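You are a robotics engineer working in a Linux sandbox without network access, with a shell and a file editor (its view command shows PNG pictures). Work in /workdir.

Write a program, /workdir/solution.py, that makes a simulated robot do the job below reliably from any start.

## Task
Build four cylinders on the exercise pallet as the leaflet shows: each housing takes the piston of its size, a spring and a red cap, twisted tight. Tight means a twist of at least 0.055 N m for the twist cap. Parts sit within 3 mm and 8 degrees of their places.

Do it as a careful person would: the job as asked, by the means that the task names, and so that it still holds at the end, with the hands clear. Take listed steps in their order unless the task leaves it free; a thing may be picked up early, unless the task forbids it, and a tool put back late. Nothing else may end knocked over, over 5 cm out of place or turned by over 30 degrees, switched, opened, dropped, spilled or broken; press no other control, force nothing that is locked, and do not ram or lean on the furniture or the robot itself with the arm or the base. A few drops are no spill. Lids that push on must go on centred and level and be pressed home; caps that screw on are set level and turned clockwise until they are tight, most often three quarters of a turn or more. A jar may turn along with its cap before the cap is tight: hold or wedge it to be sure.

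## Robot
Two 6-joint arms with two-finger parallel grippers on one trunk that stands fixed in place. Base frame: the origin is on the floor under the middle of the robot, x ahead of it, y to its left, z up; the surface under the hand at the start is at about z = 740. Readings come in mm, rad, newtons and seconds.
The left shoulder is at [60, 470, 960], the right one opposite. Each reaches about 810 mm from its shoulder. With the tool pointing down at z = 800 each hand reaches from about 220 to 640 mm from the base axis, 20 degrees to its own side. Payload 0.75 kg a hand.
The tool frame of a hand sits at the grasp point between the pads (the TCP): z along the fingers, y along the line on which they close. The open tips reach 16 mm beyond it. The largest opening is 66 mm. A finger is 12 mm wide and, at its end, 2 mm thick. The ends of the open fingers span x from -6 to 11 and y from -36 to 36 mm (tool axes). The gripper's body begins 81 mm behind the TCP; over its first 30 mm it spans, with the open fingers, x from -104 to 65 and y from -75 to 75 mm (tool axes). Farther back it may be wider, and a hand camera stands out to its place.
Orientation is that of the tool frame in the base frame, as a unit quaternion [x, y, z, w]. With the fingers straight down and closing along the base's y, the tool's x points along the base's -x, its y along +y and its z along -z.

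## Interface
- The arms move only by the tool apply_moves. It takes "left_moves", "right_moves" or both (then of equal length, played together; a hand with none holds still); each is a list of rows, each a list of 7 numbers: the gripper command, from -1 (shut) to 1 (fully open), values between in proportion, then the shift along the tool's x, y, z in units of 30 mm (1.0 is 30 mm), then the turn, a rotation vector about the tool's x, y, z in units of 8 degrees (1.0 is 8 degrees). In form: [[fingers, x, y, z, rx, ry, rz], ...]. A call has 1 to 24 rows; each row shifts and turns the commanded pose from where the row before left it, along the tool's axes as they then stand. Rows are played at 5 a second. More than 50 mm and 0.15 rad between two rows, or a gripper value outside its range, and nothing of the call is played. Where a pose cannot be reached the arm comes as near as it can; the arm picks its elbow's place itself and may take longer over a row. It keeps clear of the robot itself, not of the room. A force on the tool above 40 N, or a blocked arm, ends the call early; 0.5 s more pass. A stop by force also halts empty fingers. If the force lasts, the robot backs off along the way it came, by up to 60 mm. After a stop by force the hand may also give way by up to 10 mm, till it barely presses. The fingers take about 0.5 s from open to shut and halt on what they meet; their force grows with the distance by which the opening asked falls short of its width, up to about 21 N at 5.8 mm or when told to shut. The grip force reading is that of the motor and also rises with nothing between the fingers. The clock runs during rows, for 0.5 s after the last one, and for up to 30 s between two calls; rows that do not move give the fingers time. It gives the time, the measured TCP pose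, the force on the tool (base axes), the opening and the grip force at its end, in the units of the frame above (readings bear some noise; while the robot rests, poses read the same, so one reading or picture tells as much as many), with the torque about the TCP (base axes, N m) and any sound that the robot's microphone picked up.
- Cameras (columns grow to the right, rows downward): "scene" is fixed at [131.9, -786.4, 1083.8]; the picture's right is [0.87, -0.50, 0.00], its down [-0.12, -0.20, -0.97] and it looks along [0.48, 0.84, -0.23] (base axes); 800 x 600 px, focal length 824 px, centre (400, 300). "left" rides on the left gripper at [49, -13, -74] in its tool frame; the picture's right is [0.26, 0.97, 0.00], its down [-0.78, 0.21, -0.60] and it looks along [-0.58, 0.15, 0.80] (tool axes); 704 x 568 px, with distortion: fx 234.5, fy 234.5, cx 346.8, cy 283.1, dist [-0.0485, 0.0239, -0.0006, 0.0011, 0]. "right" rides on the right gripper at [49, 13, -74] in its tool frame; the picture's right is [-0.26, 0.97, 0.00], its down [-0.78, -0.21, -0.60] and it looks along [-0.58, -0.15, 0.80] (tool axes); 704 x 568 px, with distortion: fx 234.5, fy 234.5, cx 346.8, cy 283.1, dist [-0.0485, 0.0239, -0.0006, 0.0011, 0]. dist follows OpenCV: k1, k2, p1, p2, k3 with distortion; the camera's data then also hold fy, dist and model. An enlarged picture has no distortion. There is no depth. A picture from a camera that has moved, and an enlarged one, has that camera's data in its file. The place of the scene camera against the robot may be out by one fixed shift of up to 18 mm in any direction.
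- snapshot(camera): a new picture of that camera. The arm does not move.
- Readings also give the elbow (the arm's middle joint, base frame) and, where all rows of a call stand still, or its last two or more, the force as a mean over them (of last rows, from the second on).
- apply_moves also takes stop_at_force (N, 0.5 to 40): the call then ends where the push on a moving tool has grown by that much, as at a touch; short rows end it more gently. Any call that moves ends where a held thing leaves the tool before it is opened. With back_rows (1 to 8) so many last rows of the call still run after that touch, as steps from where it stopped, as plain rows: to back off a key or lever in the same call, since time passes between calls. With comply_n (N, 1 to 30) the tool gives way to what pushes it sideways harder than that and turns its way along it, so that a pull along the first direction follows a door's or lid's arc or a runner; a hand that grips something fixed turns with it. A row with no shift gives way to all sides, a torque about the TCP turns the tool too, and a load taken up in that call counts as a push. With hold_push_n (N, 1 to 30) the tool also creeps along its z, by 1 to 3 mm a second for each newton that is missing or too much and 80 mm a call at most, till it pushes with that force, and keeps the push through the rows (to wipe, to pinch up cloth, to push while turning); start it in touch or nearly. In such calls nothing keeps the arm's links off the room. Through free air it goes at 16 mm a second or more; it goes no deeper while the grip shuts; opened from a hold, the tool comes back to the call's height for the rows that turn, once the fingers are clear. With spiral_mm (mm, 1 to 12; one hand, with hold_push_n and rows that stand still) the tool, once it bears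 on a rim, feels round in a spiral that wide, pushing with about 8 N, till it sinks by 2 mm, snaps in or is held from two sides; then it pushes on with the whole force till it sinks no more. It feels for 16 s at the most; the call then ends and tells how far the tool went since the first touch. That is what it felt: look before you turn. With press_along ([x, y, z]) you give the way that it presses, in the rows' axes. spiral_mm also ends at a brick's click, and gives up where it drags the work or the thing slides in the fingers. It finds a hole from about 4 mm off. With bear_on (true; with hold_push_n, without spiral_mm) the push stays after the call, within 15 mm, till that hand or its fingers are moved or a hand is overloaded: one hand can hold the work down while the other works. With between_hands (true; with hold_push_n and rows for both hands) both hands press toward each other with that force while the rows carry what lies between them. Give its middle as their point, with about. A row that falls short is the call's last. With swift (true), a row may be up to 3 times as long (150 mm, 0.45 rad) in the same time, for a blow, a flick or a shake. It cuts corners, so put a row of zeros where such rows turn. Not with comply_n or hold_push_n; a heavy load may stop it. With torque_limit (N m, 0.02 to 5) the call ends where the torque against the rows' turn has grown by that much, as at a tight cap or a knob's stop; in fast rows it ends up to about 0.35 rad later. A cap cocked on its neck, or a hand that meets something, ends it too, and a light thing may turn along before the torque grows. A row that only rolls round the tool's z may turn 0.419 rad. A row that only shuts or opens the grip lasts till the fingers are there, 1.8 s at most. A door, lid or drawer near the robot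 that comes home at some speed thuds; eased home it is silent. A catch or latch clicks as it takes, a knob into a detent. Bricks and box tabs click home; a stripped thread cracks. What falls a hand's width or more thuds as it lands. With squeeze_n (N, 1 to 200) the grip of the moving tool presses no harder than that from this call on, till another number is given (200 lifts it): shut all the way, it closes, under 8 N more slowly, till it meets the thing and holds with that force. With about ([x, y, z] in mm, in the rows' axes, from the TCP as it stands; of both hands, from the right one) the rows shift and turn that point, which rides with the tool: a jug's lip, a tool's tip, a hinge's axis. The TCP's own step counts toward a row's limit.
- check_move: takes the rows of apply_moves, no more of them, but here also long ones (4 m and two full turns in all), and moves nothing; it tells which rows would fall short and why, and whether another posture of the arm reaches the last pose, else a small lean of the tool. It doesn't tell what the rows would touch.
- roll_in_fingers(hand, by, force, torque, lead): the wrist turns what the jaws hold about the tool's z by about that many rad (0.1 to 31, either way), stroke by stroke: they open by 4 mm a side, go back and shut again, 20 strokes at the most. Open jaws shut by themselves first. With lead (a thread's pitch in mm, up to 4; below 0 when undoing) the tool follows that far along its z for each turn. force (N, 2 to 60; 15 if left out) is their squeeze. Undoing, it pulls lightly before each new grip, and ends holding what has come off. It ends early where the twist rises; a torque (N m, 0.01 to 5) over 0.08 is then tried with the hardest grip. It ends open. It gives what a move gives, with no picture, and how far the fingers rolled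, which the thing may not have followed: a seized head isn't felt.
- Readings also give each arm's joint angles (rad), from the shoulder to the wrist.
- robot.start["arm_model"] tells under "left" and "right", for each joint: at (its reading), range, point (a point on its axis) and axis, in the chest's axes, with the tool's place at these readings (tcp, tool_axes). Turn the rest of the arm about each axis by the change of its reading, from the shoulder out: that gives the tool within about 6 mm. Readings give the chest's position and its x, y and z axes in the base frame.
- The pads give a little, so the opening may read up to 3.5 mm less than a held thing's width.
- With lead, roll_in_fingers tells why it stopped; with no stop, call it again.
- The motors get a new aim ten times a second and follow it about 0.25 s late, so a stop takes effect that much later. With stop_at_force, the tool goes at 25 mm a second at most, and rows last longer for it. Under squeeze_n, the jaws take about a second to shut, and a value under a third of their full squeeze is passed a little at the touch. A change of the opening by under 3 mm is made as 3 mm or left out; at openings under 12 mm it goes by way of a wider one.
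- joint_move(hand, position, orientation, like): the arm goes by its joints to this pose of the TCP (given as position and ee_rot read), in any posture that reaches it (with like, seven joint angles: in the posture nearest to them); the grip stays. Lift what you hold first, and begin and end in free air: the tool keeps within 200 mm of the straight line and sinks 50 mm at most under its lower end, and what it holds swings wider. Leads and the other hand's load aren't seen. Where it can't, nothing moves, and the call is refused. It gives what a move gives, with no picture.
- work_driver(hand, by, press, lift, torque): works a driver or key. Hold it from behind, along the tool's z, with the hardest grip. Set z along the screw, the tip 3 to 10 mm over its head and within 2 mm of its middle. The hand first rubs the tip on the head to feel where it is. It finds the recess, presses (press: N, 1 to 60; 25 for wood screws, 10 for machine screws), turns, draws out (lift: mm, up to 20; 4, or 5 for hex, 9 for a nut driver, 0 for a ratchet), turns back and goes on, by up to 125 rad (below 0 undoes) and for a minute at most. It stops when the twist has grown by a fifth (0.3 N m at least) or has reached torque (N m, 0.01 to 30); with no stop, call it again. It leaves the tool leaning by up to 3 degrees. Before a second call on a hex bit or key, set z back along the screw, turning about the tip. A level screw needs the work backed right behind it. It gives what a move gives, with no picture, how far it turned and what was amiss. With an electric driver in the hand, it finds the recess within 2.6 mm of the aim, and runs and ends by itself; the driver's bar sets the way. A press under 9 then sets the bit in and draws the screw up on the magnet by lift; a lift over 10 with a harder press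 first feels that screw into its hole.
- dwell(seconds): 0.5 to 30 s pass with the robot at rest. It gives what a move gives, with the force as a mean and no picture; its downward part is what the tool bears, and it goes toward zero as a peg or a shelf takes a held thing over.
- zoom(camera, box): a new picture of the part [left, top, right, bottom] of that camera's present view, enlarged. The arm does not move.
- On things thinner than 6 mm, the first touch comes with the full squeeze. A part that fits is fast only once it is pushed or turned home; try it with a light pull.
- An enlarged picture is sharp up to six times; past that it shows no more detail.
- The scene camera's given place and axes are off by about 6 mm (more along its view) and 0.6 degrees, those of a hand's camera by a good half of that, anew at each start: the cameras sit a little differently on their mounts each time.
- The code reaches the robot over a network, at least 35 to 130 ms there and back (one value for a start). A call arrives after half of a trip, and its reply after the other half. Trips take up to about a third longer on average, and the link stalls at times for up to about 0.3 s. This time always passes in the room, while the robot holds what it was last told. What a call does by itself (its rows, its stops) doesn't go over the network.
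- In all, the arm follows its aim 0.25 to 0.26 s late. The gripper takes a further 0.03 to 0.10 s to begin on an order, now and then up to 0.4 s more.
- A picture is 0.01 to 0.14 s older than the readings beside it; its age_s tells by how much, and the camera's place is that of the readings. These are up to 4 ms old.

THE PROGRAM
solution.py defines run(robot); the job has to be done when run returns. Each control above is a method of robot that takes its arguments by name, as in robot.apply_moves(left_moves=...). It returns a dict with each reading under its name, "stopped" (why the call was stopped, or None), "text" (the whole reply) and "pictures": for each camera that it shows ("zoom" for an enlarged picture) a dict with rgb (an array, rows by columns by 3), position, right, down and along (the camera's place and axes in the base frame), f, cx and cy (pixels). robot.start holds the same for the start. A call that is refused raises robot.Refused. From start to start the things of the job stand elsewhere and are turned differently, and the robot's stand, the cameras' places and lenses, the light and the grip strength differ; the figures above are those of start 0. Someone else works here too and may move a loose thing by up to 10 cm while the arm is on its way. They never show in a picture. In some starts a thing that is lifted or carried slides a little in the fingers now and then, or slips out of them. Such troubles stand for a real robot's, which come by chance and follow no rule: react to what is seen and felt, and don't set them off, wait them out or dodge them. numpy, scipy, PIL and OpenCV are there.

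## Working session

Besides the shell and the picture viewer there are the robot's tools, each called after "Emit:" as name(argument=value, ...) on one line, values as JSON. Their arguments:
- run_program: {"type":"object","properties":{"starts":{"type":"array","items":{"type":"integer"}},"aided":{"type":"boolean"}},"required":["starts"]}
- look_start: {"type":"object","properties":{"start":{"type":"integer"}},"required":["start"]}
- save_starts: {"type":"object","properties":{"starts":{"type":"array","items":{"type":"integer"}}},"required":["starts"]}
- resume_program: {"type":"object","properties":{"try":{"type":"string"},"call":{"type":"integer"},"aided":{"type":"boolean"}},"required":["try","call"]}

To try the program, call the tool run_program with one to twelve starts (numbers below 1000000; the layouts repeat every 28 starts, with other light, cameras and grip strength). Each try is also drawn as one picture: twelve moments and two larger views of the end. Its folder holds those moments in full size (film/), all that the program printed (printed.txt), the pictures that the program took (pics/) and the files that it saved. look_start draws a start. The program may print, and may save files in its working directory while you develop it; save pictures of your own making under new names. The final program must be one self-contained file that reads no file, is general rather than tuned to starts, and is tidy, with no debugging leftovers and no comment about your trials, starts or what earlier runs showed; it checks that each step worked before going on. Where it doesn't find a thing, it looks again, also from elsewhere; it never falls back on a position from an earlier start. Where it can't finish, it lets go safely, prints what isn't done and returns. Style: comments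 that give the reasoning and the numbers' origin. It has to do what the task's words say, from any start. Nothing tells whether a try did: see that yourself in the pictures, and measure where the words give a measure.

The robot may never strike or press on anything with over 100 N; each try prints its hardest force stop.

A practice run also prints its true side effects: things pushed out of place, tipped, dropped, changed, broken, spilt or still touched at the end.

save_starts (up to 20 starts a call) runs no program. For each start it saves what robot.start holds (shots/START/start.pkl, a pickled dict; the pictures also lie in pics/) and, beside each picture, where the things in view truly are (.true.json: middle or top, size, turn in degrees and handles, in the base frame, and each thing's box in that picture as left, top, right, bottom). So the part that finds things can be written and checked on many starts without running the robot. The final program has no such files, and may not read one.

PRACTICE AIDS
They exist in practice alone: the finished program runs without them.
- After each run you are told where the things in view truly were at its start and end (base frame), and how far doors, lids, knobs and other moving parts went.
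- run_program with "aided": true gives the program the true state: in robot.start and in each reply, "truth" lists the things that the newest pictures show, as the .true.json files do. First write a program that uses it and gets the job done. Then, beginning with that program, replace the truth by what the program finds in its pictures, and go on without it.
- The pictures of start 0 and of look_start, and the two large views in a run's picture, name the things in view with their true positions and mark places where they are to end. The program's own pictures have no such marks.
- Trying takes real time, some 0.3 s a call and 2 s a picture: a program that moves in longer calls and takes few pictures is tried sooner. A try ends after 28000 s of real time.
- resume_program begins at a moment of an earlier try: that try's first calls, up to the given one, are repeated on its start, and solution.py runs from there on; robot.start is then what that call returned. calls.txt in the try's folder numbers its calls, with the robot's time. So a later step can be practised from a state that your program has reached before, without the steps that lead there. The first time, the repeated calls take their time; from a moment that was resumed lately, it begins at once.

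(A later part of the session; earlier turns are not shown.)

```bash
cd /workdir && cat src/i_job.py
```

```text
from h_planning import *  # DEV
# ---------------------------------------------------------------- the job

LEVEL = 2.5 * DEG  # a seated part measures within 1 degree of upright, one that rests on a rim 4 or more
TIGHT = 0.06  # N m, a little over the task's 0.055
EMPTY = 4.0  # shut fingers read less than this with nothing between them; on a rod they read 7
OVERHEAD = 757.0  # the height at which parts are sought from above: the middle of one on a board


class Job:
    def __init__(self, robot):
        self.arms = [Arm(robot, side) for side in ("left", "right")]
        self.arm = self.arms[0]  # the one at work; the other waits at home
        self.room = Room()
        self.blanks = []  # (kind, point, eye) of spots that a closer look did not bear out
        self.last_seen = {}  # where a part of each kind was before it went missing
        self.twists = {pocket: [] for pocket in LEAFLET}  # what each stroke on its cap felt
        self.pressed = set()  # the pockets whose cap has been pressed down
        self.misses = 0  # how often the held part has failed to go in

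    # ------------------------------------------------------------ getting about

    def by_turn(self):
        """The arms, the one at work first."""
        return sorted(self.arms, key=lambda arm: arm is not self.arm)

    def travel(self, arm, H):
        """Take the hand to H over everything that is known or may be in the way."""
        if arm is not self.arm:
            self.travel(self.arm, self.arm.home)
            self.arm = arm
        P = hand_points(arm, round(arm.opening if arm.held is None else arm.span))
        if arm.held:
            P = np.r_[P, apply(arm.held.pose, arm.held.kind.skin)]
        ends = [apply(T, P) for T in (arm.hand, H)]
        need = min(15, *map(self.room.clearance, ends)) - 1

        def clear(Q):
            # A part not yet seen may stand up to 785 high, so the hand climbs away from both ends.
            least = min(800, *(E[:, 2].min() + 0.4 * norm(Q[0, :2] - E[0, :2]) for E in ends))
            return Q[:, 2].min() > least - 3 and self.room.clearance(Q) > need

        for lift in (0, 0.05, 0.1, 0.15, 0.22, 0.3):
            path = arm.arc(arm.joints(H), lift)
            if all(clear(apply(arm.hand_at(q), P)) for q in path):
                break
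        note("  travel", arm.side, H[:3, 3], "lift", lift, "rows", len(path), "q", arm.joints(H))  # DEV
        arm.follow(path)

    def recover(self):
        """After a mishap: keep what the fingers still hold, and get clear."""
        arm = self.arm
        if arm.held and (arm.width < EMPTY or "left the tool" in str(arm.reply["stopped"])):
            self.last_seen[arm.held.kind] = arm.load.middle
            arm.held = None
        if arm.held is None:
            arm.fingers(max(arm.opening, arm.width + 12))
        if arm.hand[2, 3] < 860:
            with suppress(Mishap):  # a joint may be at its end
                arm.rise(30)
        if arm.adrift:
            arm.anchor()

    # ------------------------------------------------------------ finding

    def missing(self):
        """The kinds of which some are still to be built in."""
        return {kind for pocket, kinds in LEAFLET.items() for kind in kinds[len(self.room.built[pocket]):]}

    def scan(self, point, wanted, least):
        """Look down on the table round a point and bring the list of loose parts
        up to date. Spots count from the score least. Gives the wanted parts seen."""
        point, room = np.array([*point[:2], OVERHEAD]), self.room
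        arm = self.arms[int(point[1] < room.pallet[1, 3])]
        if abs(point[1] - room.pallet[1, 3]) < 80 and point[0] < room.pallet[0, 3]:
            arm = self.arm
        H = viewpoint(arm, point - room.pallet[:3, 1] * max(0, 110 + apply(inv(room.pallet), point)[1] - WALL))
        if H is None:
            return []
        self.travel(arm, H)
        view = arm.look()
        ground, found = Ground(view, point, 120), []
        show(view, [], "scan")  # DEV

        def at_height(p, z):
            return view.eye + (p - view.eye) * (z - view.eye[2]) / (p[2] - view.eye[2])

        def makes(part, p):
            return norm(p - at_height(part.middle, OVERHEAD)) < 10

        for kind in [kind for kind in KINDS if kind in self.missing()]:
            spots = ground.spots(kind)
            old = [part for part in room.loose if part.kind is kind and ground.shows(at_height(part.middle, OVERHEAD), kind.spot + 10)]
            for part in old:
                if not any(makes(part, p) for _, p in spots) or (kind is wanted and norm((part.middle - point)[:2]) < 40):
                    room.loose.remove(part)  # gone, or about to be taken and so measured anew
            for score, p in spots:
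                view.covers = [(part.kind.bulk, part.pose) for part in room.parts if part.kind.spot >= kind.spot]
                if any(part.kind is kind and makes(part, p) for part in room.loose) or not view.shows(p[None])[0]:
                    continue
                looks = [eye for k, q, eye in self.blanks if k is kind and norm(p - q) < 8]
                blank = len(looks) > 2 or any(norm(eye - view.eye) < 45 for eye in looks)
                # Only a part that has strayed can lie on the pallet, or on one of the holder's steps.
                strayed = kind is wanted and kind in self.last_seen and norm((p - self.last_seen[kind])[:2]) < 150
                steps = [at_height(p, top + 8) for _, _, top in HOLDER[:0:-1]]
                place = next((q for q in steps if room.fixtures(q[None]) < 9), p)
                # Many things look like a spring from afar, so unwanted ones count only where they may be in the way.
                worth = score > least if kind is wanted else score > 0.6 and (kind is not SPRING or norm(p - point) < 60)
                if any(makes(part, p) for part in old) or (not blank and (strayed or (worth and room.fixtures(p[None]) > 4))):
                    part = self.recognise(arm, kind, place)
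                    if part:  # a piece of it may have been taken for a smaller part before
                        room.loose = [other for other in room.loose if part.distance(other.middle[None]) > 0] + [part]
                        found.append(part)
                    else:
                        self.blanks.append((kind, p, view.eye))
        return [part for part in found if part.kind is wanted and part in room.loose]

    def recognise(self, arm, kind, p):
        """The part that makes a spot at p, if an enlarged picture bears it out."""
        view = arm.look(p, 58)
        view.covers += self.room.covers()
        score, T = identify(view, kind, p, kind.tilts)
        if kind in self.last_seen:  # it may lean on anything
            score, T = likeliest(view, kind, [(score, T), identify(view, kind, p, ANYHOW)])
        score, T = unsunk(view, kind, (score, T), T)
        part = Part(kind, T)
        note("  recognise", kind.name, score, part.middle, "tilt", angle(T[:3, 2], UP) / DEG, "low", part.lowest, "out", stands_out(view, part))  # DEV
        show(view, [(kind.shape, T)], "rec")  # DEV
        sunk = part.lowest < TABLE - 12 or self.room.fixtures(part.middle[None]) < -3
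        if score < CLEAR or not stands_out(view, part) or sunk or part.lowest > p[2] + 11:
            return None
        view.covers.append((kind.bulk, T))
        settled(part, view.eye, 0)
        part.gaps = Ground(view, np.array([*part.middle[:2], BOARD]), 45).gaps()
        return part

    def seek(self, kind):
        """A loose part of this kind, just measured."""
        room = self.room

        def around(p):  # it has been moved by 100 mm at the most, or has rolled
            return [p + [x, y, 0] for x, y in ((0, 0), (-80, 0), (0, 70), (0, -70), (70, 0))]

        def known():
            return sorted((part for part in room.loose if part.kind is kind), key=self.order)

        if kind in self.last_seen and not any(part.lowest > HOLDER[1][2] for part in known()):
            self.scan(self.last_seen[kind], kind, 0.6)  # it must not lie about unseen
        side = -1 if kind in (SPRING, CAP) else 1  # where its board is
        grid = [(x, side * y) for y in (220, 370, -220, -370, 480, -480) for x in (-50, 110)]
        grid += [(-170, y) for y in (0, 180, -180, 360, -360)] + [(140, 0), (0, 30)]
        for least, aside in ((0.6, [0, 0, 0]), (0.3, [45, 65, 0])):  # the second time, the fingers hide other places
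            places = [apply(room.pallet, np.add([x, y, 0], aside)) for x, y in grid]
            if kind in self.last_seen:
                places = around(self.last_seen[kind]) + sorted(places, key=lambda p: norm(p - self.last_seen[kind]))
            for _ in range(50):
                first = next(iter(known()), None)
                if first and first.lowest > PLATE - 10:  # it has only just been found on the pallet
                    return first
                if not first and not places:
                    break
                point = first.middle if first else places.pop(0)
                for part in self.scan(point, kind, least):
                    if norm((part.middle - point)[:2]) < 40:
                        return part
                if first:
                    note("  GONE", kind.name, point)  # DEV
                    room.loose = [part for part in room.loose if part is not first]
                    self.last_seen[kind] = point
                    places = around(point) + places
            self.blanks = []
        raise Unfinished(f"no {kind.name} was found")

    def order(self, part):
        """A part on the pallet comes first; then those that gave no trouble, and of them the one just set down or else the nearest."""
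        return part.lowest < PLATE - 10, len(self.room.tried_on(part)), norm(part.middle - apply(self.room.pallet, [*STAGES[0], 0]))

    def watch(self, arm, part, reach):
        """Measure a loose part from close by."""
        view = arm.look(part.middle, part.kind.shape.radius + reach + 14)
        view.covers += self.room.covers([part])
        score, T = sight(view, part.kind, part.pose, reach, SLIGHTLY, reach / 2)
        if score < 0.7:
            score, T = either_end(view, part.kind, (score, T))
        score, T = unsunk(view, part.kind, (score, T), part.pose)
        note("  watch", part.kind.name, score, "moved", apply(T, part.kind.middle) - part.middle, "tilt", angle(T[:3, 2], UP) / DEG, "low", Part(part.kind, T).lowest)  # DEV
        show(view, [(part.kind.shape, T)], "watch")  # DEV
        if score < 0.38:  # a piston seen end on shows few of its edges
            self.room.loose.remove(part)
            self.last_seen[part.kind] = part.middle
            raise Mishap(f"the {part.kind.name} is not where it was")
        part.pose = T
        settled(part, view.eye, 1.0)

    def measure_held(self, arm, sunk=False):
        """Measure how the part sits in the fingers. It can only slide, or swing about the line
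        between them; as it mostly has done neither, another pose must fit clearly better. True if it shows."""
        part, kind = arm.held, arm.held.kind
        if arm.width < EMPTY:
            raise Mishap(f"the {kind.name} has slipped out")
        view = arm.look(arm.load.middle, kind.shape.radius + 24)
        view.covers += self.room.covers()
        prior = arm.load.pose  # DEV
        score, T = view.find(kind.shape, [arm.load.pose], 2.5, 0.4)
        if sunk:  # with its foot hidden in the housing, the fit cannot tell its distance
            T = arm.load.pose
        if score < CLEAR:
            for a in (0,) if sunk else range(-60, 61, 20):
                other, S = sight(view, kind, turned(arm.load.pose, rot(arm.hand[:3, 1] * a * DEG), arm.hand[:3, 3]), 8, SLIGHTLY, 4)
                X = inv(arm.hand) @ S
                if other > max(score + 0.1, CLEAR) and abs(apply(X, kind.middle)[1]) < 1.5:
                    score, T = other, S
        X = inv(arm.hand) @ T
        note("  held", score, "slid", X[:3, 3] - part.pose[:3, 3], "swung", angle(X[:3, 2], part.pose[:3, 2]) / DEG, "pitch", angle(X[:3, 2], -UP) / DEG, "w", arm.width, "y", apply(X, UP * kind.grip)[1])  # DEV
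        show(view, [(part.kind.shape, T)], "held", (prior, arm.hand))  # DEV
        if score > CLEAR - 0.05:
            part.pose = X
        return score > CLEAR / 2

    # ------------------------------------------------------------ taking and setting down

    def take(self, part, pocket):
        kind = part.kind
        for _ in range(3):
            grasp = plan(self.room, self.arms, part, pocket)
            if grasp is None:
                self.room.tried.append(pose(p=part.middle))
                raise Mishap(f"no way to grasp the {kind.name}")
            arm, H, way = grasp.arm, grasp.hand, grasp.way
            note(" grasp", arm.side, "cost", grasp.cost, "lean", np.arccos(-H[2, 2]) / DEG, "pitch", angle(-H[:3, 2], part.pose[:3, 2]) / DEG, "way", way, "span", grasp.span, "open", grasp.opening)  # DEV
            self.room.tried.append(H)
            arm.opening = grasp.opening
            # The part is sure to show between the fingers only from straight behind the grasp.
            behind = shifted(H, 40 * H[:3, 2] / H[2, 2])
            self.travel(arm, behind if arm.reaches(behind) else shifted(H, -40 * way))
            middle, axis = part.middle, part.pose[:3, 2]
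            self.watch(arm, part, 16)
            H = turned(shifted(H, part.middle - middle), swing(axis, part.pose[:3, 2]), part.middle)
            if (angle(axis, part.pose[:3, 2]) < 9 * DEG and norm(part.middle - middle) < 6
                    and self.room.clearance(apply(H, hand_points(arm, grasp.opening)), [part]) > 0):
                break
            self.room.tried.pop()
        if apart(arm.hand, shifted(H, -40 * way))[0] > 12:
            arm.glide(shifted(H, -36 * way), 10)
        # Too low only brushes the table, but too high misses a lying part, or the rim of a cap on its head.
        lower, height = (3.5, 2.3) if part.flipped else (0.5, 1.2) if part.lies else (0, 1.2 if kind is CAP else 2.0)
        offset = H[:3, 3] - part.middle - lower * UP
        for tries_left in (2, 1, 0):
            arrived = arm.home_in(pose(H[:3, :3], part.middle + offset), way, (2.0, 2.0, height))
            self.watch(arm, part, 5)
            miss = arm.hand[:3, 3] - part.middle - offset
            if norm(miss[:2]) < 2.8 and abs(miss[2]) < height + 0.5:
                break
            if not (arrived and tries_left):
                raise Mishap(f"the hand did not get to the {kind.name}")
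        arm.fingers(0, kind.squeeze)
        note("  shut", "miss", miss, "w", arm.width)  # DEV
        X = inv(arm.hand) @ part.pose
        X[1, 3] -= apply(X, kind.middle)[1]  # the fingers have centred it
        if kind is SPRING and X[2, 2] > 0:  # its top is the end toward the hand
            X = end_for_end(kind, X)
        # The pads give by up to 3.5 mm; a makeshift grip may have any width.
        if not (-4.5 < arm.width - kind.width < 1.5 if grasp.span == kind.width else arm.width > EMPTY):
            arm.opening = grasp.opening
            raise Mishap(f"the fingers did not close on the {kind.name}")
        arm.held, arm.span = Part(kind, X), grasp.span
        self.room.loose.remove(part)
        arm.rise(32)

    def release(self, arm):
        """Open the fingers and lift them off. Gives the part, where it was let go."""
        part = arm.load
        arm.held = None
        arm.fingers(arm.span + 14, part.kind.squeeze)
        arm.rise(28)
        return part

    def set_down(self, arm, pocket):
        H = way_down(self.room, self.arms, arm, pocket)
        if H is None:
            raise Unfinished(f"there is no place to set the {arm.held.kind.name} down")
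        self.travel(arm, shifted(H, 25 * UP))
        self.measure_held(arm)
        arm.glide(shifted(arm.hand, UP * (TABLE + 7 - arm.load.lowest)), 4)
        lag = arm.lag
        while arm.load.lowest > TABLE + 0.6 and arm.lag < lag + 2:
            arm.shift(-UP * np.clip(arm.load.lowest - TABLE, 1, 2.5))
        note("  set down", arm.load.lowest - TABLE, "tilt", angle(arm.load.pose[:3, 2], UP) / DEG)  # DEV
        self.room.loose.append(self.release(arm))

    # ------------------------------------------------------------ building

    def see_housing(self, arm, pocket, other):
        """The foot of the pocket's housing, as a picture from here has it: its 0.7 mm of play
        and the arm's remaining error, about as much, then cancel. The part other may hide some of it."""
        floor = self.room.floor(pocket)
        if not self.room.built[pocket]:
            return floor
        housing = self.room.built[pocket][0]
        view = arm.look(floor + 18 * UP, 40)
        view.covers += [(other.kind.bulk, other.pose)] + self.room.covers([housing])
        guesses = view.at_depths([pose(p=floor)], housing.kind.middle, (-2, 0, 2))
        score, T = view.find(housing.kind.shape, guesses, 3, 0.5, freedom=3)
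        note("    housing", score, T[:3, 3] - floor, "n", len(getattr(view, "last", [[]])[0]))  # DEV
        show(view, [(housing.kind.shape, T)], "housing", housing.pose)  # DEV
        housing.pose = T if score > 0.45 and norm(T[:3, 3] - floor) < 3.5 else pose(p=floor)
        return housing.pose[:3, 3]

    def insert(self, arm, pocket, az):
        """Bring the held part in short of its place with one edge low. That edge dips
        in, and as the part moves on, the wall that it meets centres it. True if it is in."""
        kind, floor = arm.held.kind, self.room.floor(pocket)
        way, bearing = arm.slant(floor), arm.bearing(floor)
        axes = about_z(bearing)  # outward, sideways, up
        drop = kind.hull[0][0] * np.sin(abs(kind.dip))  # of the low edge below the foot's middle
        entry = axes @ [-kind.short, -0.5, kind.mouth + drop + kind.hover]
        self.travel(arm, carrying(arm.held.pose, floor + entry - 22 * way, az, kind.dip, bearing))
        if not self.measure_held(arm):
            return False
        # A fit is least sure of the distance from the camera, so after two misses it aims nearer, then farther.
        floor = self.see_housing(arm, pocket, arm.load) + axes[:, 0] * (0, 0, -2, 2)[self.misses]
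        H = carrying(arm.held.pose, floor + entry, az, kind.dip, bearing)
        if not reaches_along(arm, H, way):
            return False  # the part has swung in the fingers
        arm.home_in(H, way, (1.0 if kind is SPRING else 1.4, 0.9, 1.2), arm.held.pose[:3, 3])

        def foot():
            return (arm.load.pose[:3, 3] - floor) @ axes

        # Each step goes only onward, so that no joint has to cross its band. The arm also
        # sticks for a step in free air, so a halt counts as a touch only at the mouth.
        lag, heights = arm.lag, []
        for _ in range(16):
            (x, y, z), push = foot(), arm.lag - lag
            heights.append(z)
            note("    lower", foot(), "push", push)  # DEV
            resting = push > 1.3 and kind.mouth - drop - 0.3 < z < entry[2] - 1.3
            onward = resting and x < kind.beyond - 0.5
            if z < kind.goal + 0.4 or push > 5 or (z < kind.safe and push > kind.firm and not onward):
                break
            down = 0.3 if onward else np.clip(z - kind.goal, 1, 2)
            out = kind.beyond - x if resting else -x if z < kind.mouth + drop - 0.5 else 0
            arm.shift(axes @ [np.clip(out, 0.15 * down, 1.5), np.clip(-y - 0.3, 0, 0.6), -down])
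        risen = max(0, foot()[2] - min(heights))  # once it is in, a push against the wall tips it up again
        self.measure_held(arm, sunk=kind.mouth - kind.safe > 2)
        note("  down", foot(), "spare", kind.safe - foot()[2] + risen, "tilt", arm.load.pose[:2, 2] @ axes[:2, :2] / DEG)  # DEV
        return foot()[2] - risen < kind.safe and norm(foot()[:2]) < 4

    def at_home(self, pocket):
        """Whether the picture shows the pocket's last part in its place."""
        arm, built, floor = self.arm, self.room.built[pocket], self.room.floor(pocket)
        part, kind = built[-1], built[-1].kind
        inside = kind in (SPRING, BLUE, BRASS)
        if inside:
            floor = self.see_housing(arm, pocket, part)
        view = arm.look(part.middle, 40)
        view.covers += self.room.covers(built[1:] if inside else built)
        if inside:  # only the rod shows; if it stood too high, it would seem off centre
            rod = built[1].kind
            seat = pose(p=floor + UP * rod.seat)
            score, T = view.find(ROD_ENDS[rod], [seat], 10, 0.3, freedom=2)
            good = score > 0.35 and apart(T, seat)[0] < 2.3
            if kind is SPRING:
                good = good and coiled_round(view, T) and end_bare(view, rod, T)
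            show(view, [(ROD_ENDS[rod], T)], "seated", seat)  # DEV
        else:
            seat = pose(p=floor + UP * kind.seat)
            score, T = sight(view, kind, seat, 5, ((0, 1), (6, 6)), 2)
            off = T[:3, 3] - seat[:3, 3]
            # Until it is pressed, a cap may ride 2 mm high, or 5 degrees aslant.
            high, aslant = (3.5, 6.5 * DEG) if kind is CAP and pocket not in self.pressed else (1.8, LEVEL)
            good = score > 0.4 and norm(off[:2]) < 3.2 and -4 < off[2] < high and angle(T[:3, 2], UP) < aslant
            if good and kind is CAP:  # the fingertips will be aimed by it
                part.pose = pose(T[:3, :3], [*T[:2, 3], seat[2, 3]])
            show(view, [(kind.shape, T)], "seated", seat)  # DEV
        note(" seated?", kind.name, good, score, T[:3, 3] - seat[:3, 3], "tilt", angle(T[:3, 2], UP) / DEG)  # DEV
        return good

    def confirm(self, pocket):
        """Check on the pocket's last part, from two places if need be. If it is
        not home, it then counts as loose where it is seen, or else as missing."""
        room, floor = self.room, self.room.floor(pocket)
        if self.at_home(pocket):
            return True
        arm, H = lookout(room, self.by_turn(), pocket)
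        arm.opening = 56
        self.travel(arm, H)
        if self.at_home(pocket):
            return True
        kind = room.built[pocket].pop().kind
        view = arm.look(floor + UP * (kind.mouth + 8), 50)
        view.covers += room.covers()
        score, T = likeliest(view, kind, [sight(view, kind, pose(p=floor + UP * z), 14, [tilt], 5)
                                          for tilt in SLIGHTLY + kind.tilts[1:] for z in (kind.mouth, (kind.mouth + kind.seat) / 2)])
        note(" astray", score, T[:3, 3] - floor, "tilt", angle(T[:3, 2], UP) / DEG)  # DEV
        show(view, [(kind.shape, T)], "astray")  # DEV
        if score > CLEAR - 0.1:
            room.loose.append(Part(kind, T))
        else:
            self.last_seen[kind] = floor
        return False

    def turn_cap(self, pocket):
        """One stroke with both fingertips pressed on the cap's top. A grip on its rim would take the
        housing along; this way the housing is wedged against the pocket's floor. The twist is felt halfway,
        where a fresh cap still runs free (its stop is at 45 degrees). The hand then leans straight
        away from the shoulder, so the large friction of shoulder and elbow adds nothing to it."""
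        built = self.room.built[pocket]
        top = apply(built[-1].pose, UP * CAP.shape.height)
        arm, poses = strokes(self.room, self.by_turn(), pocket)
        way, arm.opening = arm.slant(top), SPREAD
        self.travel(arm, shifted(poses[0], -22 * way))
        if not self.confirm(pocket):
            return
        shift = (built[-1].middle - top) * [1, 1, 0]
        poses = [shifted(H, shift) for H in poses]
        arm.opening = SPREAD
        if apart(arm.hand, poses[0])[0] > 40:
            self.travel(arm, shifted(poses[0], -22 * way))
        arm.home_in(shifted(poses[0], 2.5 * UP), way, (1.5, 1.5, 2))
        arm.play([arm.bearing_down(poses[0], PRESS * t) for t in (0.1, 0.25, 0.5, 0.75, 1, 1)])
        self.pressed.add(pocket)
        if angle(built[-1].pose[:3, 2], UP) < LEVEL:  # a cap that sat aslant is only pressed, and then looked at again
            aims, felt = [arm.bearing_down(H, PRESS, onward) for H, onward in zip(poses, poses[1:])], self.twists[pocket]
            rows = len(poses) // 2 + 1
            arm.play(aims[:rows])
            felt.append(arm.twist(top + shift))
            note("  twist", arm.side, "lean", np.arccos(-poses[0][2, 2]) / DEG, "rows", rows, "daz", ((np.arctan2(arm.hand[1, 2], arm.hand[0, 2]) - arm.bearing(top)) / DEG), "F", np.array(arm.reply[arm.side + "_force"]), np.array(felt) * 100)  # DEV
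            if felt[-1] - min(felt[:2]) < TIGHT:  # at its stop, going on would only rub the cap
                arm.play(aims[rows:])
        arm.play([arm.bearing_down(arm.hand, PRESS * t) for t in (0.5, 0)])
        arm.rise(22)

    def gain(self, pocket):
        """The twist that the cap has taken in at least two strokes, less that of a free stroke, which is all the
        joints' friction. Pressed as they are, the fingertips give about 0.12 N m before they or the housing slide."""
        felt = self.twists[pocket]
        return sorted(felt)[-2] - min(felt[:2]) if len(felt) >= 3 else 0.0

    def advance(self, pocket, step):
        """Do the next thing toward this step of the leaflet. True once it is done."""
        kind, built, arm = LEAFLET[pocket][step], self.room.built[pocket], self.arm
        if len(built) > step:
            if kind is CAP and self.gain(pocket) < TIGHT and len(self.twists[pocket]) < 6:
                self.turn_cap(pocket)
                return False
            if kind is CAP: note(" GAIN", self.gain(pocket) * 100, len(self.twists[pocket]))  # DEV
            return self.confirm(pocket)
        self.twists[pocket] = []
        self.pressed.discard(pocket)
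        if arm.held is None:
            self.misses = 0
            self.take(self.seek(kind), pocket)
            return False
        route = arm.span == kind.width and way_in(self.room, arm, kind, arm.held.pose, pocket)
        if not route or self.misses >= 4:
            self.set_down(arm, pocket)
        elif self.insert(arm, pocket, route[1]):
            self.room.build_in(pocket, kind)
            self.release(arm)
        else:
            self.misses += 1
            arm.rise(25)
        return False

    def reconsider(self, pocket, step):
        """A part that was lost or nudged at its pocket may have fallen into place, so it is checked like one set in."""
        room, kind = self.room, LEAFLET[pocket][step]

        def near(p):
            return norm((p - room.floor(pocket))[:2]) < 35

        there = [part for part in room.loose if part.kind is kind and near(part.middle)]
        lost_there = kind in self.last_seen and near(self.last_seen[kind])
        if (there or lost_there) and self.arm.held is None and len(room.built[pocket]) == step:
            room.loose = [part for part in room.loose if part not in there]
            room.build_in(pocket, kind)

    def carry_out(self, pocket, step):
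        shaken, self.room.tried = False, []
        for _ in range(50):
            try:
                if shaken:
                    self.recover()
                    self.reconsider(pocket, step)
                    shaken = False
                if self.advance(pocket, step):
                    return
            except (Mishap, self.arm.robot.Refused) as mishap:
                note("MISHAP", mishap)  # DEV
                shaken = True
        raise Unfinished(f"the {LEAFLET[pocket][step].name} would not go into the {pocket} pocket")

    def work(self):
        if self.room.pallet is None:  # DEV
            self.room.pallet = calibrate(self.arms[::-1])  # DEV
        #FINAL self.room.pallet = calibrate(self.arms[::-1])
        for step, pocket in itertools.product(range(4), LEAFLET):
            if len(self.room.built[pocket]) > step:  # DEV
                continue  # DEV
            self.checkpoint(f"{step} {pocket}")  # DEV
            self.carry_out(pocket, step)
        self.checkpoint("end")  # DEV

    def leave(self):
        """Put down whatever is still held, and take the hand away."""
        arm = self.arm
        for _ in range(3):
            with suppress(Mishap, Unfinished, arm.robot.Refused):
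                if arm.held or arm.adrift:
                    self.recover()
                if arm.held:
                    self.set_down(arm, next(iter(LEAFLET)))
                if self.room.pallet is None:
                    return sweep(arm, arm.home)
                return self.travel(arm, arm.home)

    def report(self):
        for pocket, kinds in LEAFLET.items():
            lacking = [kind.name for kind in kinds[len(self.room.built[pocket]):]]
            if lacking:
                print(f"Not done: the {pocket} cylinder lacks its {', '.join(lacking)}.")
            elif self.gain(pocket) < TIGHT:
                print(f"Not sure: the {pocket} cap is on and was turned, but not felt to be tight.")
            else:
                print(f"The {pocket} cylinder is built; its cap took {self.gain(pocket):.2f} N m.")


def run(robot):
    job = Job(robot)
    try:
        job.work()
    except (Unfinished, Mishap, robot.Refused) as reason:
        print(f"Stopped: {reason}.")
    finally:
        job.leave()
        job.report()
```

```bash
cd /workdir && cat src/d_arm.py src/e_room.py
```

```text
from c_parts import *  # DEV
# ---------------------------------------------------------------- the arms
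# Lengths as robot.start["arm_model"] gives them. All six joints are counted
# here alike for both arms: three about z, three about y.

SHOULDER = {"left": np.array([60.0, 470, 960]), "right": np.array([60.0, -470, 960])}
UPPER, FORE, WRIST = np.array([59.55, 0, 300]), 300.0, 199.7
TIP = pose(p=(2.5, 0, 16))  # the hand's frame in the tool's
# The joints' ends, and the ranges for planning: these leave room for corrections,
# and keep the elbow and the wrist from getting straight.
ENDS = np.array([[-3.05, -1.81, 0.22, -3.05, 0.02, -3.05], [3.05, 1.22, 3.1, 3.05, 2.19, 3.05]])
RANGES = np.array([[-2.7, -1.7, 0.48, -2.7, 0.25, -2.7], [2.7, 1.2, 2.95, 2.7, 2.1, 2.7]])
# A joint moves only once its aim leads it by its band of friction (rad), and
# bears a load by leading further (N m per rad). Both are from the readings.
BAND = np.array([2.0, 17, 10.5, 3.5, 3.5, 3.5]) / 1000
STIFFNESS = np.array([67.0, 235, 270, 15, 122, 10])


def about_y(a):
    return np.array([[np.cos(a), 0, np.sin(a)], [0, 1, 0], [-np.sin(a), 0, np.cos(a)]])


def about_z(a):
    return np.array([[np.cos(a), -np.sin(a), 0], [np.sin(a), np.cos(a), 0], [0, 0, 1]])


def forward(side, q):
    A = about_z(q[0]) @ about_y(q[1])
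    B = A @ about_y(q[2])
    R = B @ about_z(q[3]) @ about_y(q[4]) @ about_z(q[5])
    return pose(R, SHOULDER[side] + A @ UPPER + B[:, 2] * FORE + R[:, 2] * WRIST)


def inverse(side, T):
    """The joints for a pose of the tool; out of reach, the elbow is straight."""
    w = T[:3, 3] - T[:3, 2] * WRIST - SHOULDER[side]
    upper, kink = norm(UPPER), np.arctan2(UPPER[0], UPPER[2])
    bend = np.arccos(np.clip((w @ w - upper ** 2 - FORE ** 2) / (2 * upper * FORE), -1, 1))
    az = np.arctan2(w[1], w[0])
    lift = np.arctan2(np.hypot(*w[:2]), w[2]) - np.arctan2(FORE * np.sin(bend), upper + FORE * np.cos(bend))
    M = (about_z(az) @ about_y(lift + bend)).T @ T[:3, :3]
    return np.array([az, lift - kink, bend + kink, np.arctan2(M[1, 2], M[0, 2]),
                     np.arccos(np.clip(M[2, 2], -1, 1)), np.arctan2(M[2, 1], -M[2, 0])])


def within(q, bounds):
    return (q > bounds[0]).all() and (q < bounds[1]).all()


def leaning(az, lean, roll=0.0):
    """Axes of a hand that points down, leaning toward az, its camera below."""
    return about_z(az) @ about_y(np.pi - lean) @ about_z(roll)


def camera_of(picture):
    axes = np.c_[picture["right"], picture["down"], picture["along"]]
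    return pose(Rotation.from_matrix(axes).as_matrix(), picture["position"])


class Mishap(Exception):
    """Something went wrong that another try may mend."""


class Arm:
    def __init__(self, robot, side):
        self.robot, self.side = robot, side
        self.errors = np.zeros(12)  # joint offsets, turn of the camera, shift of the shoulder
        self.read(robot.start)
        self.lens = {k: v for k, v in robot.start["pictures"][side].items() if k != "rgb"}
        self.size = np.array(robot.start["pictures"][side]["rgb"].shape[1::-1], float)
        self.given_mount = inv(self.hand) @ camera_of(self.lens)
        self.aim, self.opening = forward(side, self.q), 66.0
        self.sag = np.array([0, -0.012, 0, 0, -0.002, 0])  # the middle of each band, learnt as it goes
        self.way = np.zeros(6)  # the way each joint last moved
        self.adrift = False
        self.home = pose(leaning(0, 0), [330, 0.7 * SHOULDER[side][1], 900])
        self.table = np.full(3, 128.0)  # the table's colour in its camera
        self.held = None  # the part in the fingers, its pose in the hand's frame
        self.span = 0.0  # its width between them

    def read(self, reply):
        """The joints are worked out from the tool's pose, which reads finer than they do."""
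        R = Rotation.from_quat(reply[self.side + "_ee_rot"]).as_matrix()
        self.q = inverse(self.side, pose(R, reply[self.side + "_position"]))
        self.width = reply[self.side + "_width"]
        self.reply = reply

    def hand_at(self, q, errors=None):
        e = self.errors if errors is None else errors
        return shifted(forward(self.side, q + e[:6]), e[9:]) @ TIP

    def mount(self, errors=None):
        return pose(rot((self.errors if errors is None else errors)[6:9])) @ self.given_mount

    @property
    def hand(self):
        return self.hand_at(self.q)

    @property
    def load(self):
        """The held part, in the base frame."""
        return Part(self.held.kind, self.hand @ self.held.pose)

    def joints(self, H):
        return inverse(self.side, shifted(H @ inv(TIP), -self.errors[9:])) - self.errors[:6]

    def reaches(self, H):
        return within(self.joints(H), RANGES)

    def bearing(self, p):
        """The azimuth of a point, seen from the shoulder."""
        return np.arctan2(p[1] - SHOULDER[self.side][1], p[0] - SHOULDER[self.side][0])

    def slant(self, p, outward=0.6):
        """A way down to p, per mm of height, on which waist, shoulder and elbow
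        all keep moving, so that none rests somewhere within its band."""
        return outward * (level(self.bearing(p)) + level(self.bearing(p) + np.pi / 2) / 3) - UP

    def play(self, aims, **options):
        """Send the tool's commanded pose through these poses, a row to each."""
        poses, rows = [self.aim], []
        for T in aims:
            d, a = apart(poses[-1], T)
            n = int(max(d / 48, a / 0.14)) + 1  # a row's limits are 50 mm and 0.15 rad
            poses += [between(poses[-1], T, (k + 1) / n) for k in range(n)]
        for A, B in zip(poses, poses[1:]):
            if not within(inverse(self.side, B), ENDS):
                raise Mishap("a joint would come to its end")
            step = inv(A) @ B
            rows.append([float(x) for x in (self.opening / 33 - 1, *step[:3, 3] / 30, *rotvec(step[:3, :3]) / (8 * DEG))])
        for k in range(0, len(rows), 24):
            self.read(self.robot.apply_moves(**{self.side + "_moves": rows[k:k + 24]}, **options))
            self.aim = poses[min(k + 24, len(rows))]
            if self.reply["stopped"]:
                self.halted()
            if "out of reach" in self.reply["text"]:
                self.fall_short()

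    def aim_for(self, q):
        return forward(self.side, np.clip(q, ENDS[0] + 0.01, ENDS[1] - 0.01))

    def halted(self):
        """After a stop the commanded pose is the measured one."""
        self.aim, self.way = self.aim_for(self.q), np.zeros(6)
        raise Mishap(self.reply["stopped"])

    def fall_short(self):
        """The robot has then changed its commanded pose, which can only be guessed until anchor sets it."""
        self.aim, self.way, self.adrift = self.aim_for(self.q + self.sag), np.zeros(6), True
        raise Mishap("the arm fell short")

    def anchor(self):
        """Set the commanded pose outright, in free air. Close to the trunk that is refused, so poses ahead and above are tried too."""
        quaternion = Rotation.from_matrix(self.aim[:3, :3]).as_quat().tolist()
        for aim in [shifted(self.aim, [away, 0, away]) for away in (0, 40, 80)]:
            if self.adrift:
                with suppress(self.robot.Refused):
                    self.read(self.robot.joint_move(hand=self.side, position=aim[:3, 3].tolist(), orientation=quaternion,
                                                    like=self.reply[self.side + "_joint angles"]))
                    self.aim, self.adrift = aim, False
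                    if self.reply["stopped"]:
                        self.halted()

    def follow(self, path, first=()):
        """Lead the joints along a path of readings, after playing the aims first."""
        aims, last = [*first], self.q
        for q in path:
            moving = abs(q - last) > 0.0009
            self.way = np.where(moving, np.sign(q - last), self.way)
            last = np.where(moving, q, last)
            aims.append(self.aim_for(q + self.sag + self.way * BAND))
        self.play(aims + aims[-1:])
        d, a = apart(self.hand, self.hand_at(path[-1]))
        if d > 15 or a > 0.05: note("LAG", self.side, d, a)  # DEV
        if (d > 35 or a > 0.1) and not self.adrift:  # friction makes half of that at the most
            self.fall_short()
        self.sag += 0.15 * np.clip(path[-1] - self.q, -0.02, 0.02)

    def arc(self, q, lift=0.0):
        """Joints on the way to q, easing in and out at 5 rows a second. The
        shoulder rises by lift (rad) first, and comes down last."""
        d, a = apart(self.hand, self.hand_at(q))
        n = int(max(d / 30, a / 0.09, abs(q - self.q).max() / 0.12) + 25 * lift) + 2
        t = np.linspace(0, 1, n + 1)[1:, None]
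        along = (1 - np.cos(np.pi * t)) / 2
        if lift:
            along = (1 - np.cos(np.pi * np.clip(1.25 * t - 0.125, 0, 1))) / 2
        return list(self.q + (q - self.q) * along - lift * np.sin(np.pi * t) * np.eye(6)[1])

    def line(self, A, B, step):
        """Joints on the straight way from A to B, step mm apart."""
        d, a = apart(A, B)
        n = int(max(d / step, a / 0.06)) + 1
        return [self.joints(between(A, B, (k + 1) / n)) for k in range(n)]

    def glide(self, H, step=6.0):
        self.follow(self.line(self.hand, H, step))

    def rise(self, height):
        """Go up, the shoulder first. Its band is the widest: till its aim
        has crossed that, the other joints would only drag the hand sideways."""
        now = inverse(self.side, self.aim)
        self.follow(self.line(shifted(self.hand, 12 * UP), shifted(self.hand, height * UP), 5),
                    [self.aim_for(now - [0, a, 0, 0, 0, 0]) for a in (0.015, 0.03, 0.042, 0.054)])

    @property
    def lag(self):
        """How far the hand is above its command. Each mm that it grows at a touch is about 0.7 N."""
        return self.hand[2, 3] - self.aim[2, 3]

    def shift(self, d, step=3.0):
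        """Shift the command alone: the wrist's aims then pick up no noise."""
        n = int(norm(d) / step) + 1
        self.play([shifted(self.aim, np.multiply(d, (k + 1) / n)) for k in range(n)])

    def home_in(self, H, way, bounds, point=(0, 0, 0)):
        """Bring a point of the hand down the way to where H has it. A small correcting step would leave
        some joints stuck and jerk others, so after a miss it backs off and comes
        down again with its command corrected. True once it is within bounds (outward, sideways, up)."""
        def missing():
            return apply(self.hand, point) - apply(H, point)

        if missing()[2] > 10:
            self.glide(shifted(H, -10 * way))
        lags = []
        for _ in range(7):
            # A good part of each miss is chance, so it is corrected by two thirds.
            end = shifted(self.aim, -missing() * (1 if missing()[2] > 6 else 0.67))
            aims = [shifted(end, -way * h) for h in (14, 10, 6.5, 3.5, 1.2, 0)]
            if missing()[2] > 6:
                aims = aims[2:]
            else:  # each joint's aim has to cross its band before the joint turns back
                now = inverse(self.side, self.aim)
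                back = inverse(self.side, aims[0]) - now
                slack = np.clip(4 * back, -2 * BAND, 2 * BAND) - [0, 0.004, 0, 0, 0, 0]
                aims = [forward(self.side, now + slack + back * t) for t in (0.3, 0.7, 1)] + aims
            self.play(aims)
            miss = missing() @ about_z(self.bearing(H[:3, 3]))
            note("    home", miss)  # DEV
            if (abs(miss) < bounds).all():
                return True
            lags.append(self.lag)
            if lags[-1] > lags[0] + 6:  # it is resting on something
                break
        return False

    def bearing_down(self, H, force, onward=None):
        """The aim at which the hand stands at H and presses straight down with
        this force, its joints on the point of moving toward the pose onward."""
        q = self.joints(H)
        lever = np.array([H[2, 3] - self.hand_at(q + 1e-4 * e)[2, 3] for e in np.eye(6)]) * 10  # in m
        way = 0 if onward is None else np.clip((self.joints(onward) - q) / 0.002, -1, 1)
        return forward(self.side, q + self.sag + way * np.minimum(BAND, 0.008) + force * lever / STIFFNESS)

    def twist(self, p):
        """The torque on the tool about the upright through p, in N m; it includes the joints' friction."""
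        lever = ((self.hand @ inv(TIP))[:3, 3] - p) / 1000
        return (self.reply[self.side + "_ft_torque"] + np.cross(lever, self.reply[self.side + "_force"]))[2]

    def fingers(self, opening, squeeze=200):
        self.opening = min(opening, 66.0)
        self.play([self.aim] * 3, squeeze_n=squeeze)

    def look(self, point=None, half=None):
        """A picture; given a point, enlarged to half mm on each side of it."""
        if point is None:
            picture = self.robot.snapshot(camera=self.side)["pictures"][self.side]
        else:
            L = self.lens
            d = apply(inv(self.hand @ self.mount()), point)
            across = unit(np.cross([0, 1, 0], d))
            rim = [d + s * half * v for v in (across, unit(np.cross(d, across))) for s in (1, -1)]
            K = np.array([[L["f"], 0, L["cx"]], [0, L["fy"], L["cy"]], [0, 0, 1]])
            uv = cv2.projectPoints(np.array(rim), np.zeros(3), np.zeros(3), K, np.array(L["dist"]))[0][:, 0]
            box = self.size * np.clip((np.ptp(uv, axis=0) / self.size).max(), 1 / 6, 0.99)  # sharp up to six times
            corner = np.clip((uv.min(0) + uv.max(0) - box) / 2, 0, self.size - box - 0.01)
            picture = self.robot.zoom(camera=self.side, box=[float(x) for x in (*corner, *corner + box)])["pictures"]["zoom"]
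        view = View(picture, self.hand @ self.mount(), self.table)
        view.covers = [(Fingers(self.width), self.hand)]
        return view
from d_arm import *  # DEV
# ---------------------------------------------------------------- keeping clear

# The pallet in its holder, as three boxes: half length, half width and top.
HOLDER = ((105, 82, 753), (100, 75, 775), (84, 58, PLATE))
WALL = 595.0  # the table ends at a wall 600 mm to the left of the pallet's middle
BODY = 155.0  # check_move finds the hand clear of the robot's body when all of it is ahead of this x


@cache
def hand_points(arm, width):
    """Points on the hand's skin. Past the fingers, the sizes are those given for the gripper's
    body, seen in the scene camera's pictures or felt against the table, with 3 mm to spare."""
    P = []
    for side, d in itertools.product((1, -1), (0, 3, 6, 10, 15, 21, 28, 36, 46, 60)):
        C = np.array(finger_corners(side, width, d)[4:])
        P += [*C, *(C[:2] + C[2:]) / 2]
    for xs, ys, zs in (((33, 59), (-31, 7) if arm.side == "left" else (-7, 31), (-77, -104)),  # the camera
                       ((-33, 28), (-78, 78), (-94, -127)),  # the rails
                       ((-112, -70), (-28, 28), (-117, -165)),  # the bracket across from the camera
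                       ((-35, 35), (-35, 35), (-170, -250))):  # the wrist
        sides = [np.linspace(a, b, abs(b - a) // 20 + 2) for a, b in (xs, ys, zs)]
        P += [(x, y, z) for x, y, z in itertools.product(*sides) if x in xs or y in ys or z == zs[0]]
    return np.array(P, float)


class Room:
    """What the hands must keep clear of."""

    def __init__(self):
        self.pallet = None
        self.loose = []
        self.built = {pocket: [] for pocket in POCKETS}
        self.tried = []  # the hand's poses in the grasps made for the present step

    @property
    def parts(self):
        return sum(self.built.values(), self.loose)

    def floor(self, pocket):
        return apply(self.pallet, [*POCKETS[pocket], -POCKET])

    def build_in(self, pocket, kind):
        self.built[pocket].append(Part(kind, pose(p=self.floor(pocket) + UP * kind.seat)))

    def tried_on(self, part):
        return [H for H in self.tried if norm(H[:3, 3] - part.middle) < 25]

    def fixtures(self, P):
        """The distance of each point from the holder, the leaflet, the wall and the robot's body."""
        Q = apply(inv(self.pallet), P)
        gaps = [outside((abs(Q[:, :2]) - [length, width]).max(1), P[:, 2] - top) for length, width, top in HOLDER]
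        # The leaflet stands 190 mm or more behind the pallet's middle and leans back by 30 degrees.
        front = (190 - Q[:, 0]) * np.cos(30 * DEG) + (P[:, 2] - TABLE) * np.sin(30 * DEG)
        return np.min(gaps + [outside(abs(Q[:, 1]) - 200, front), WALL - Q[:, 1], P[:, 0] - BODY], 0)

    def clearance(self, P, spare=()):
        """The least distance of these points from all but the spared parts."""
        gaps = [P[:, 2].min() - TABLE, self.fixtures(P).min()]
        gaps += [part.distance(P) for part in self.parts
                 if part not in spare and norm(P - part.middle, axis=1).min() < 50]
        return min(gaps)

    def covers(self, spare=()):
        """The parts that may hide others in a picture."""
        return [(part.kind.shape, part.pose) for part in self.parts if part not in spare]
```

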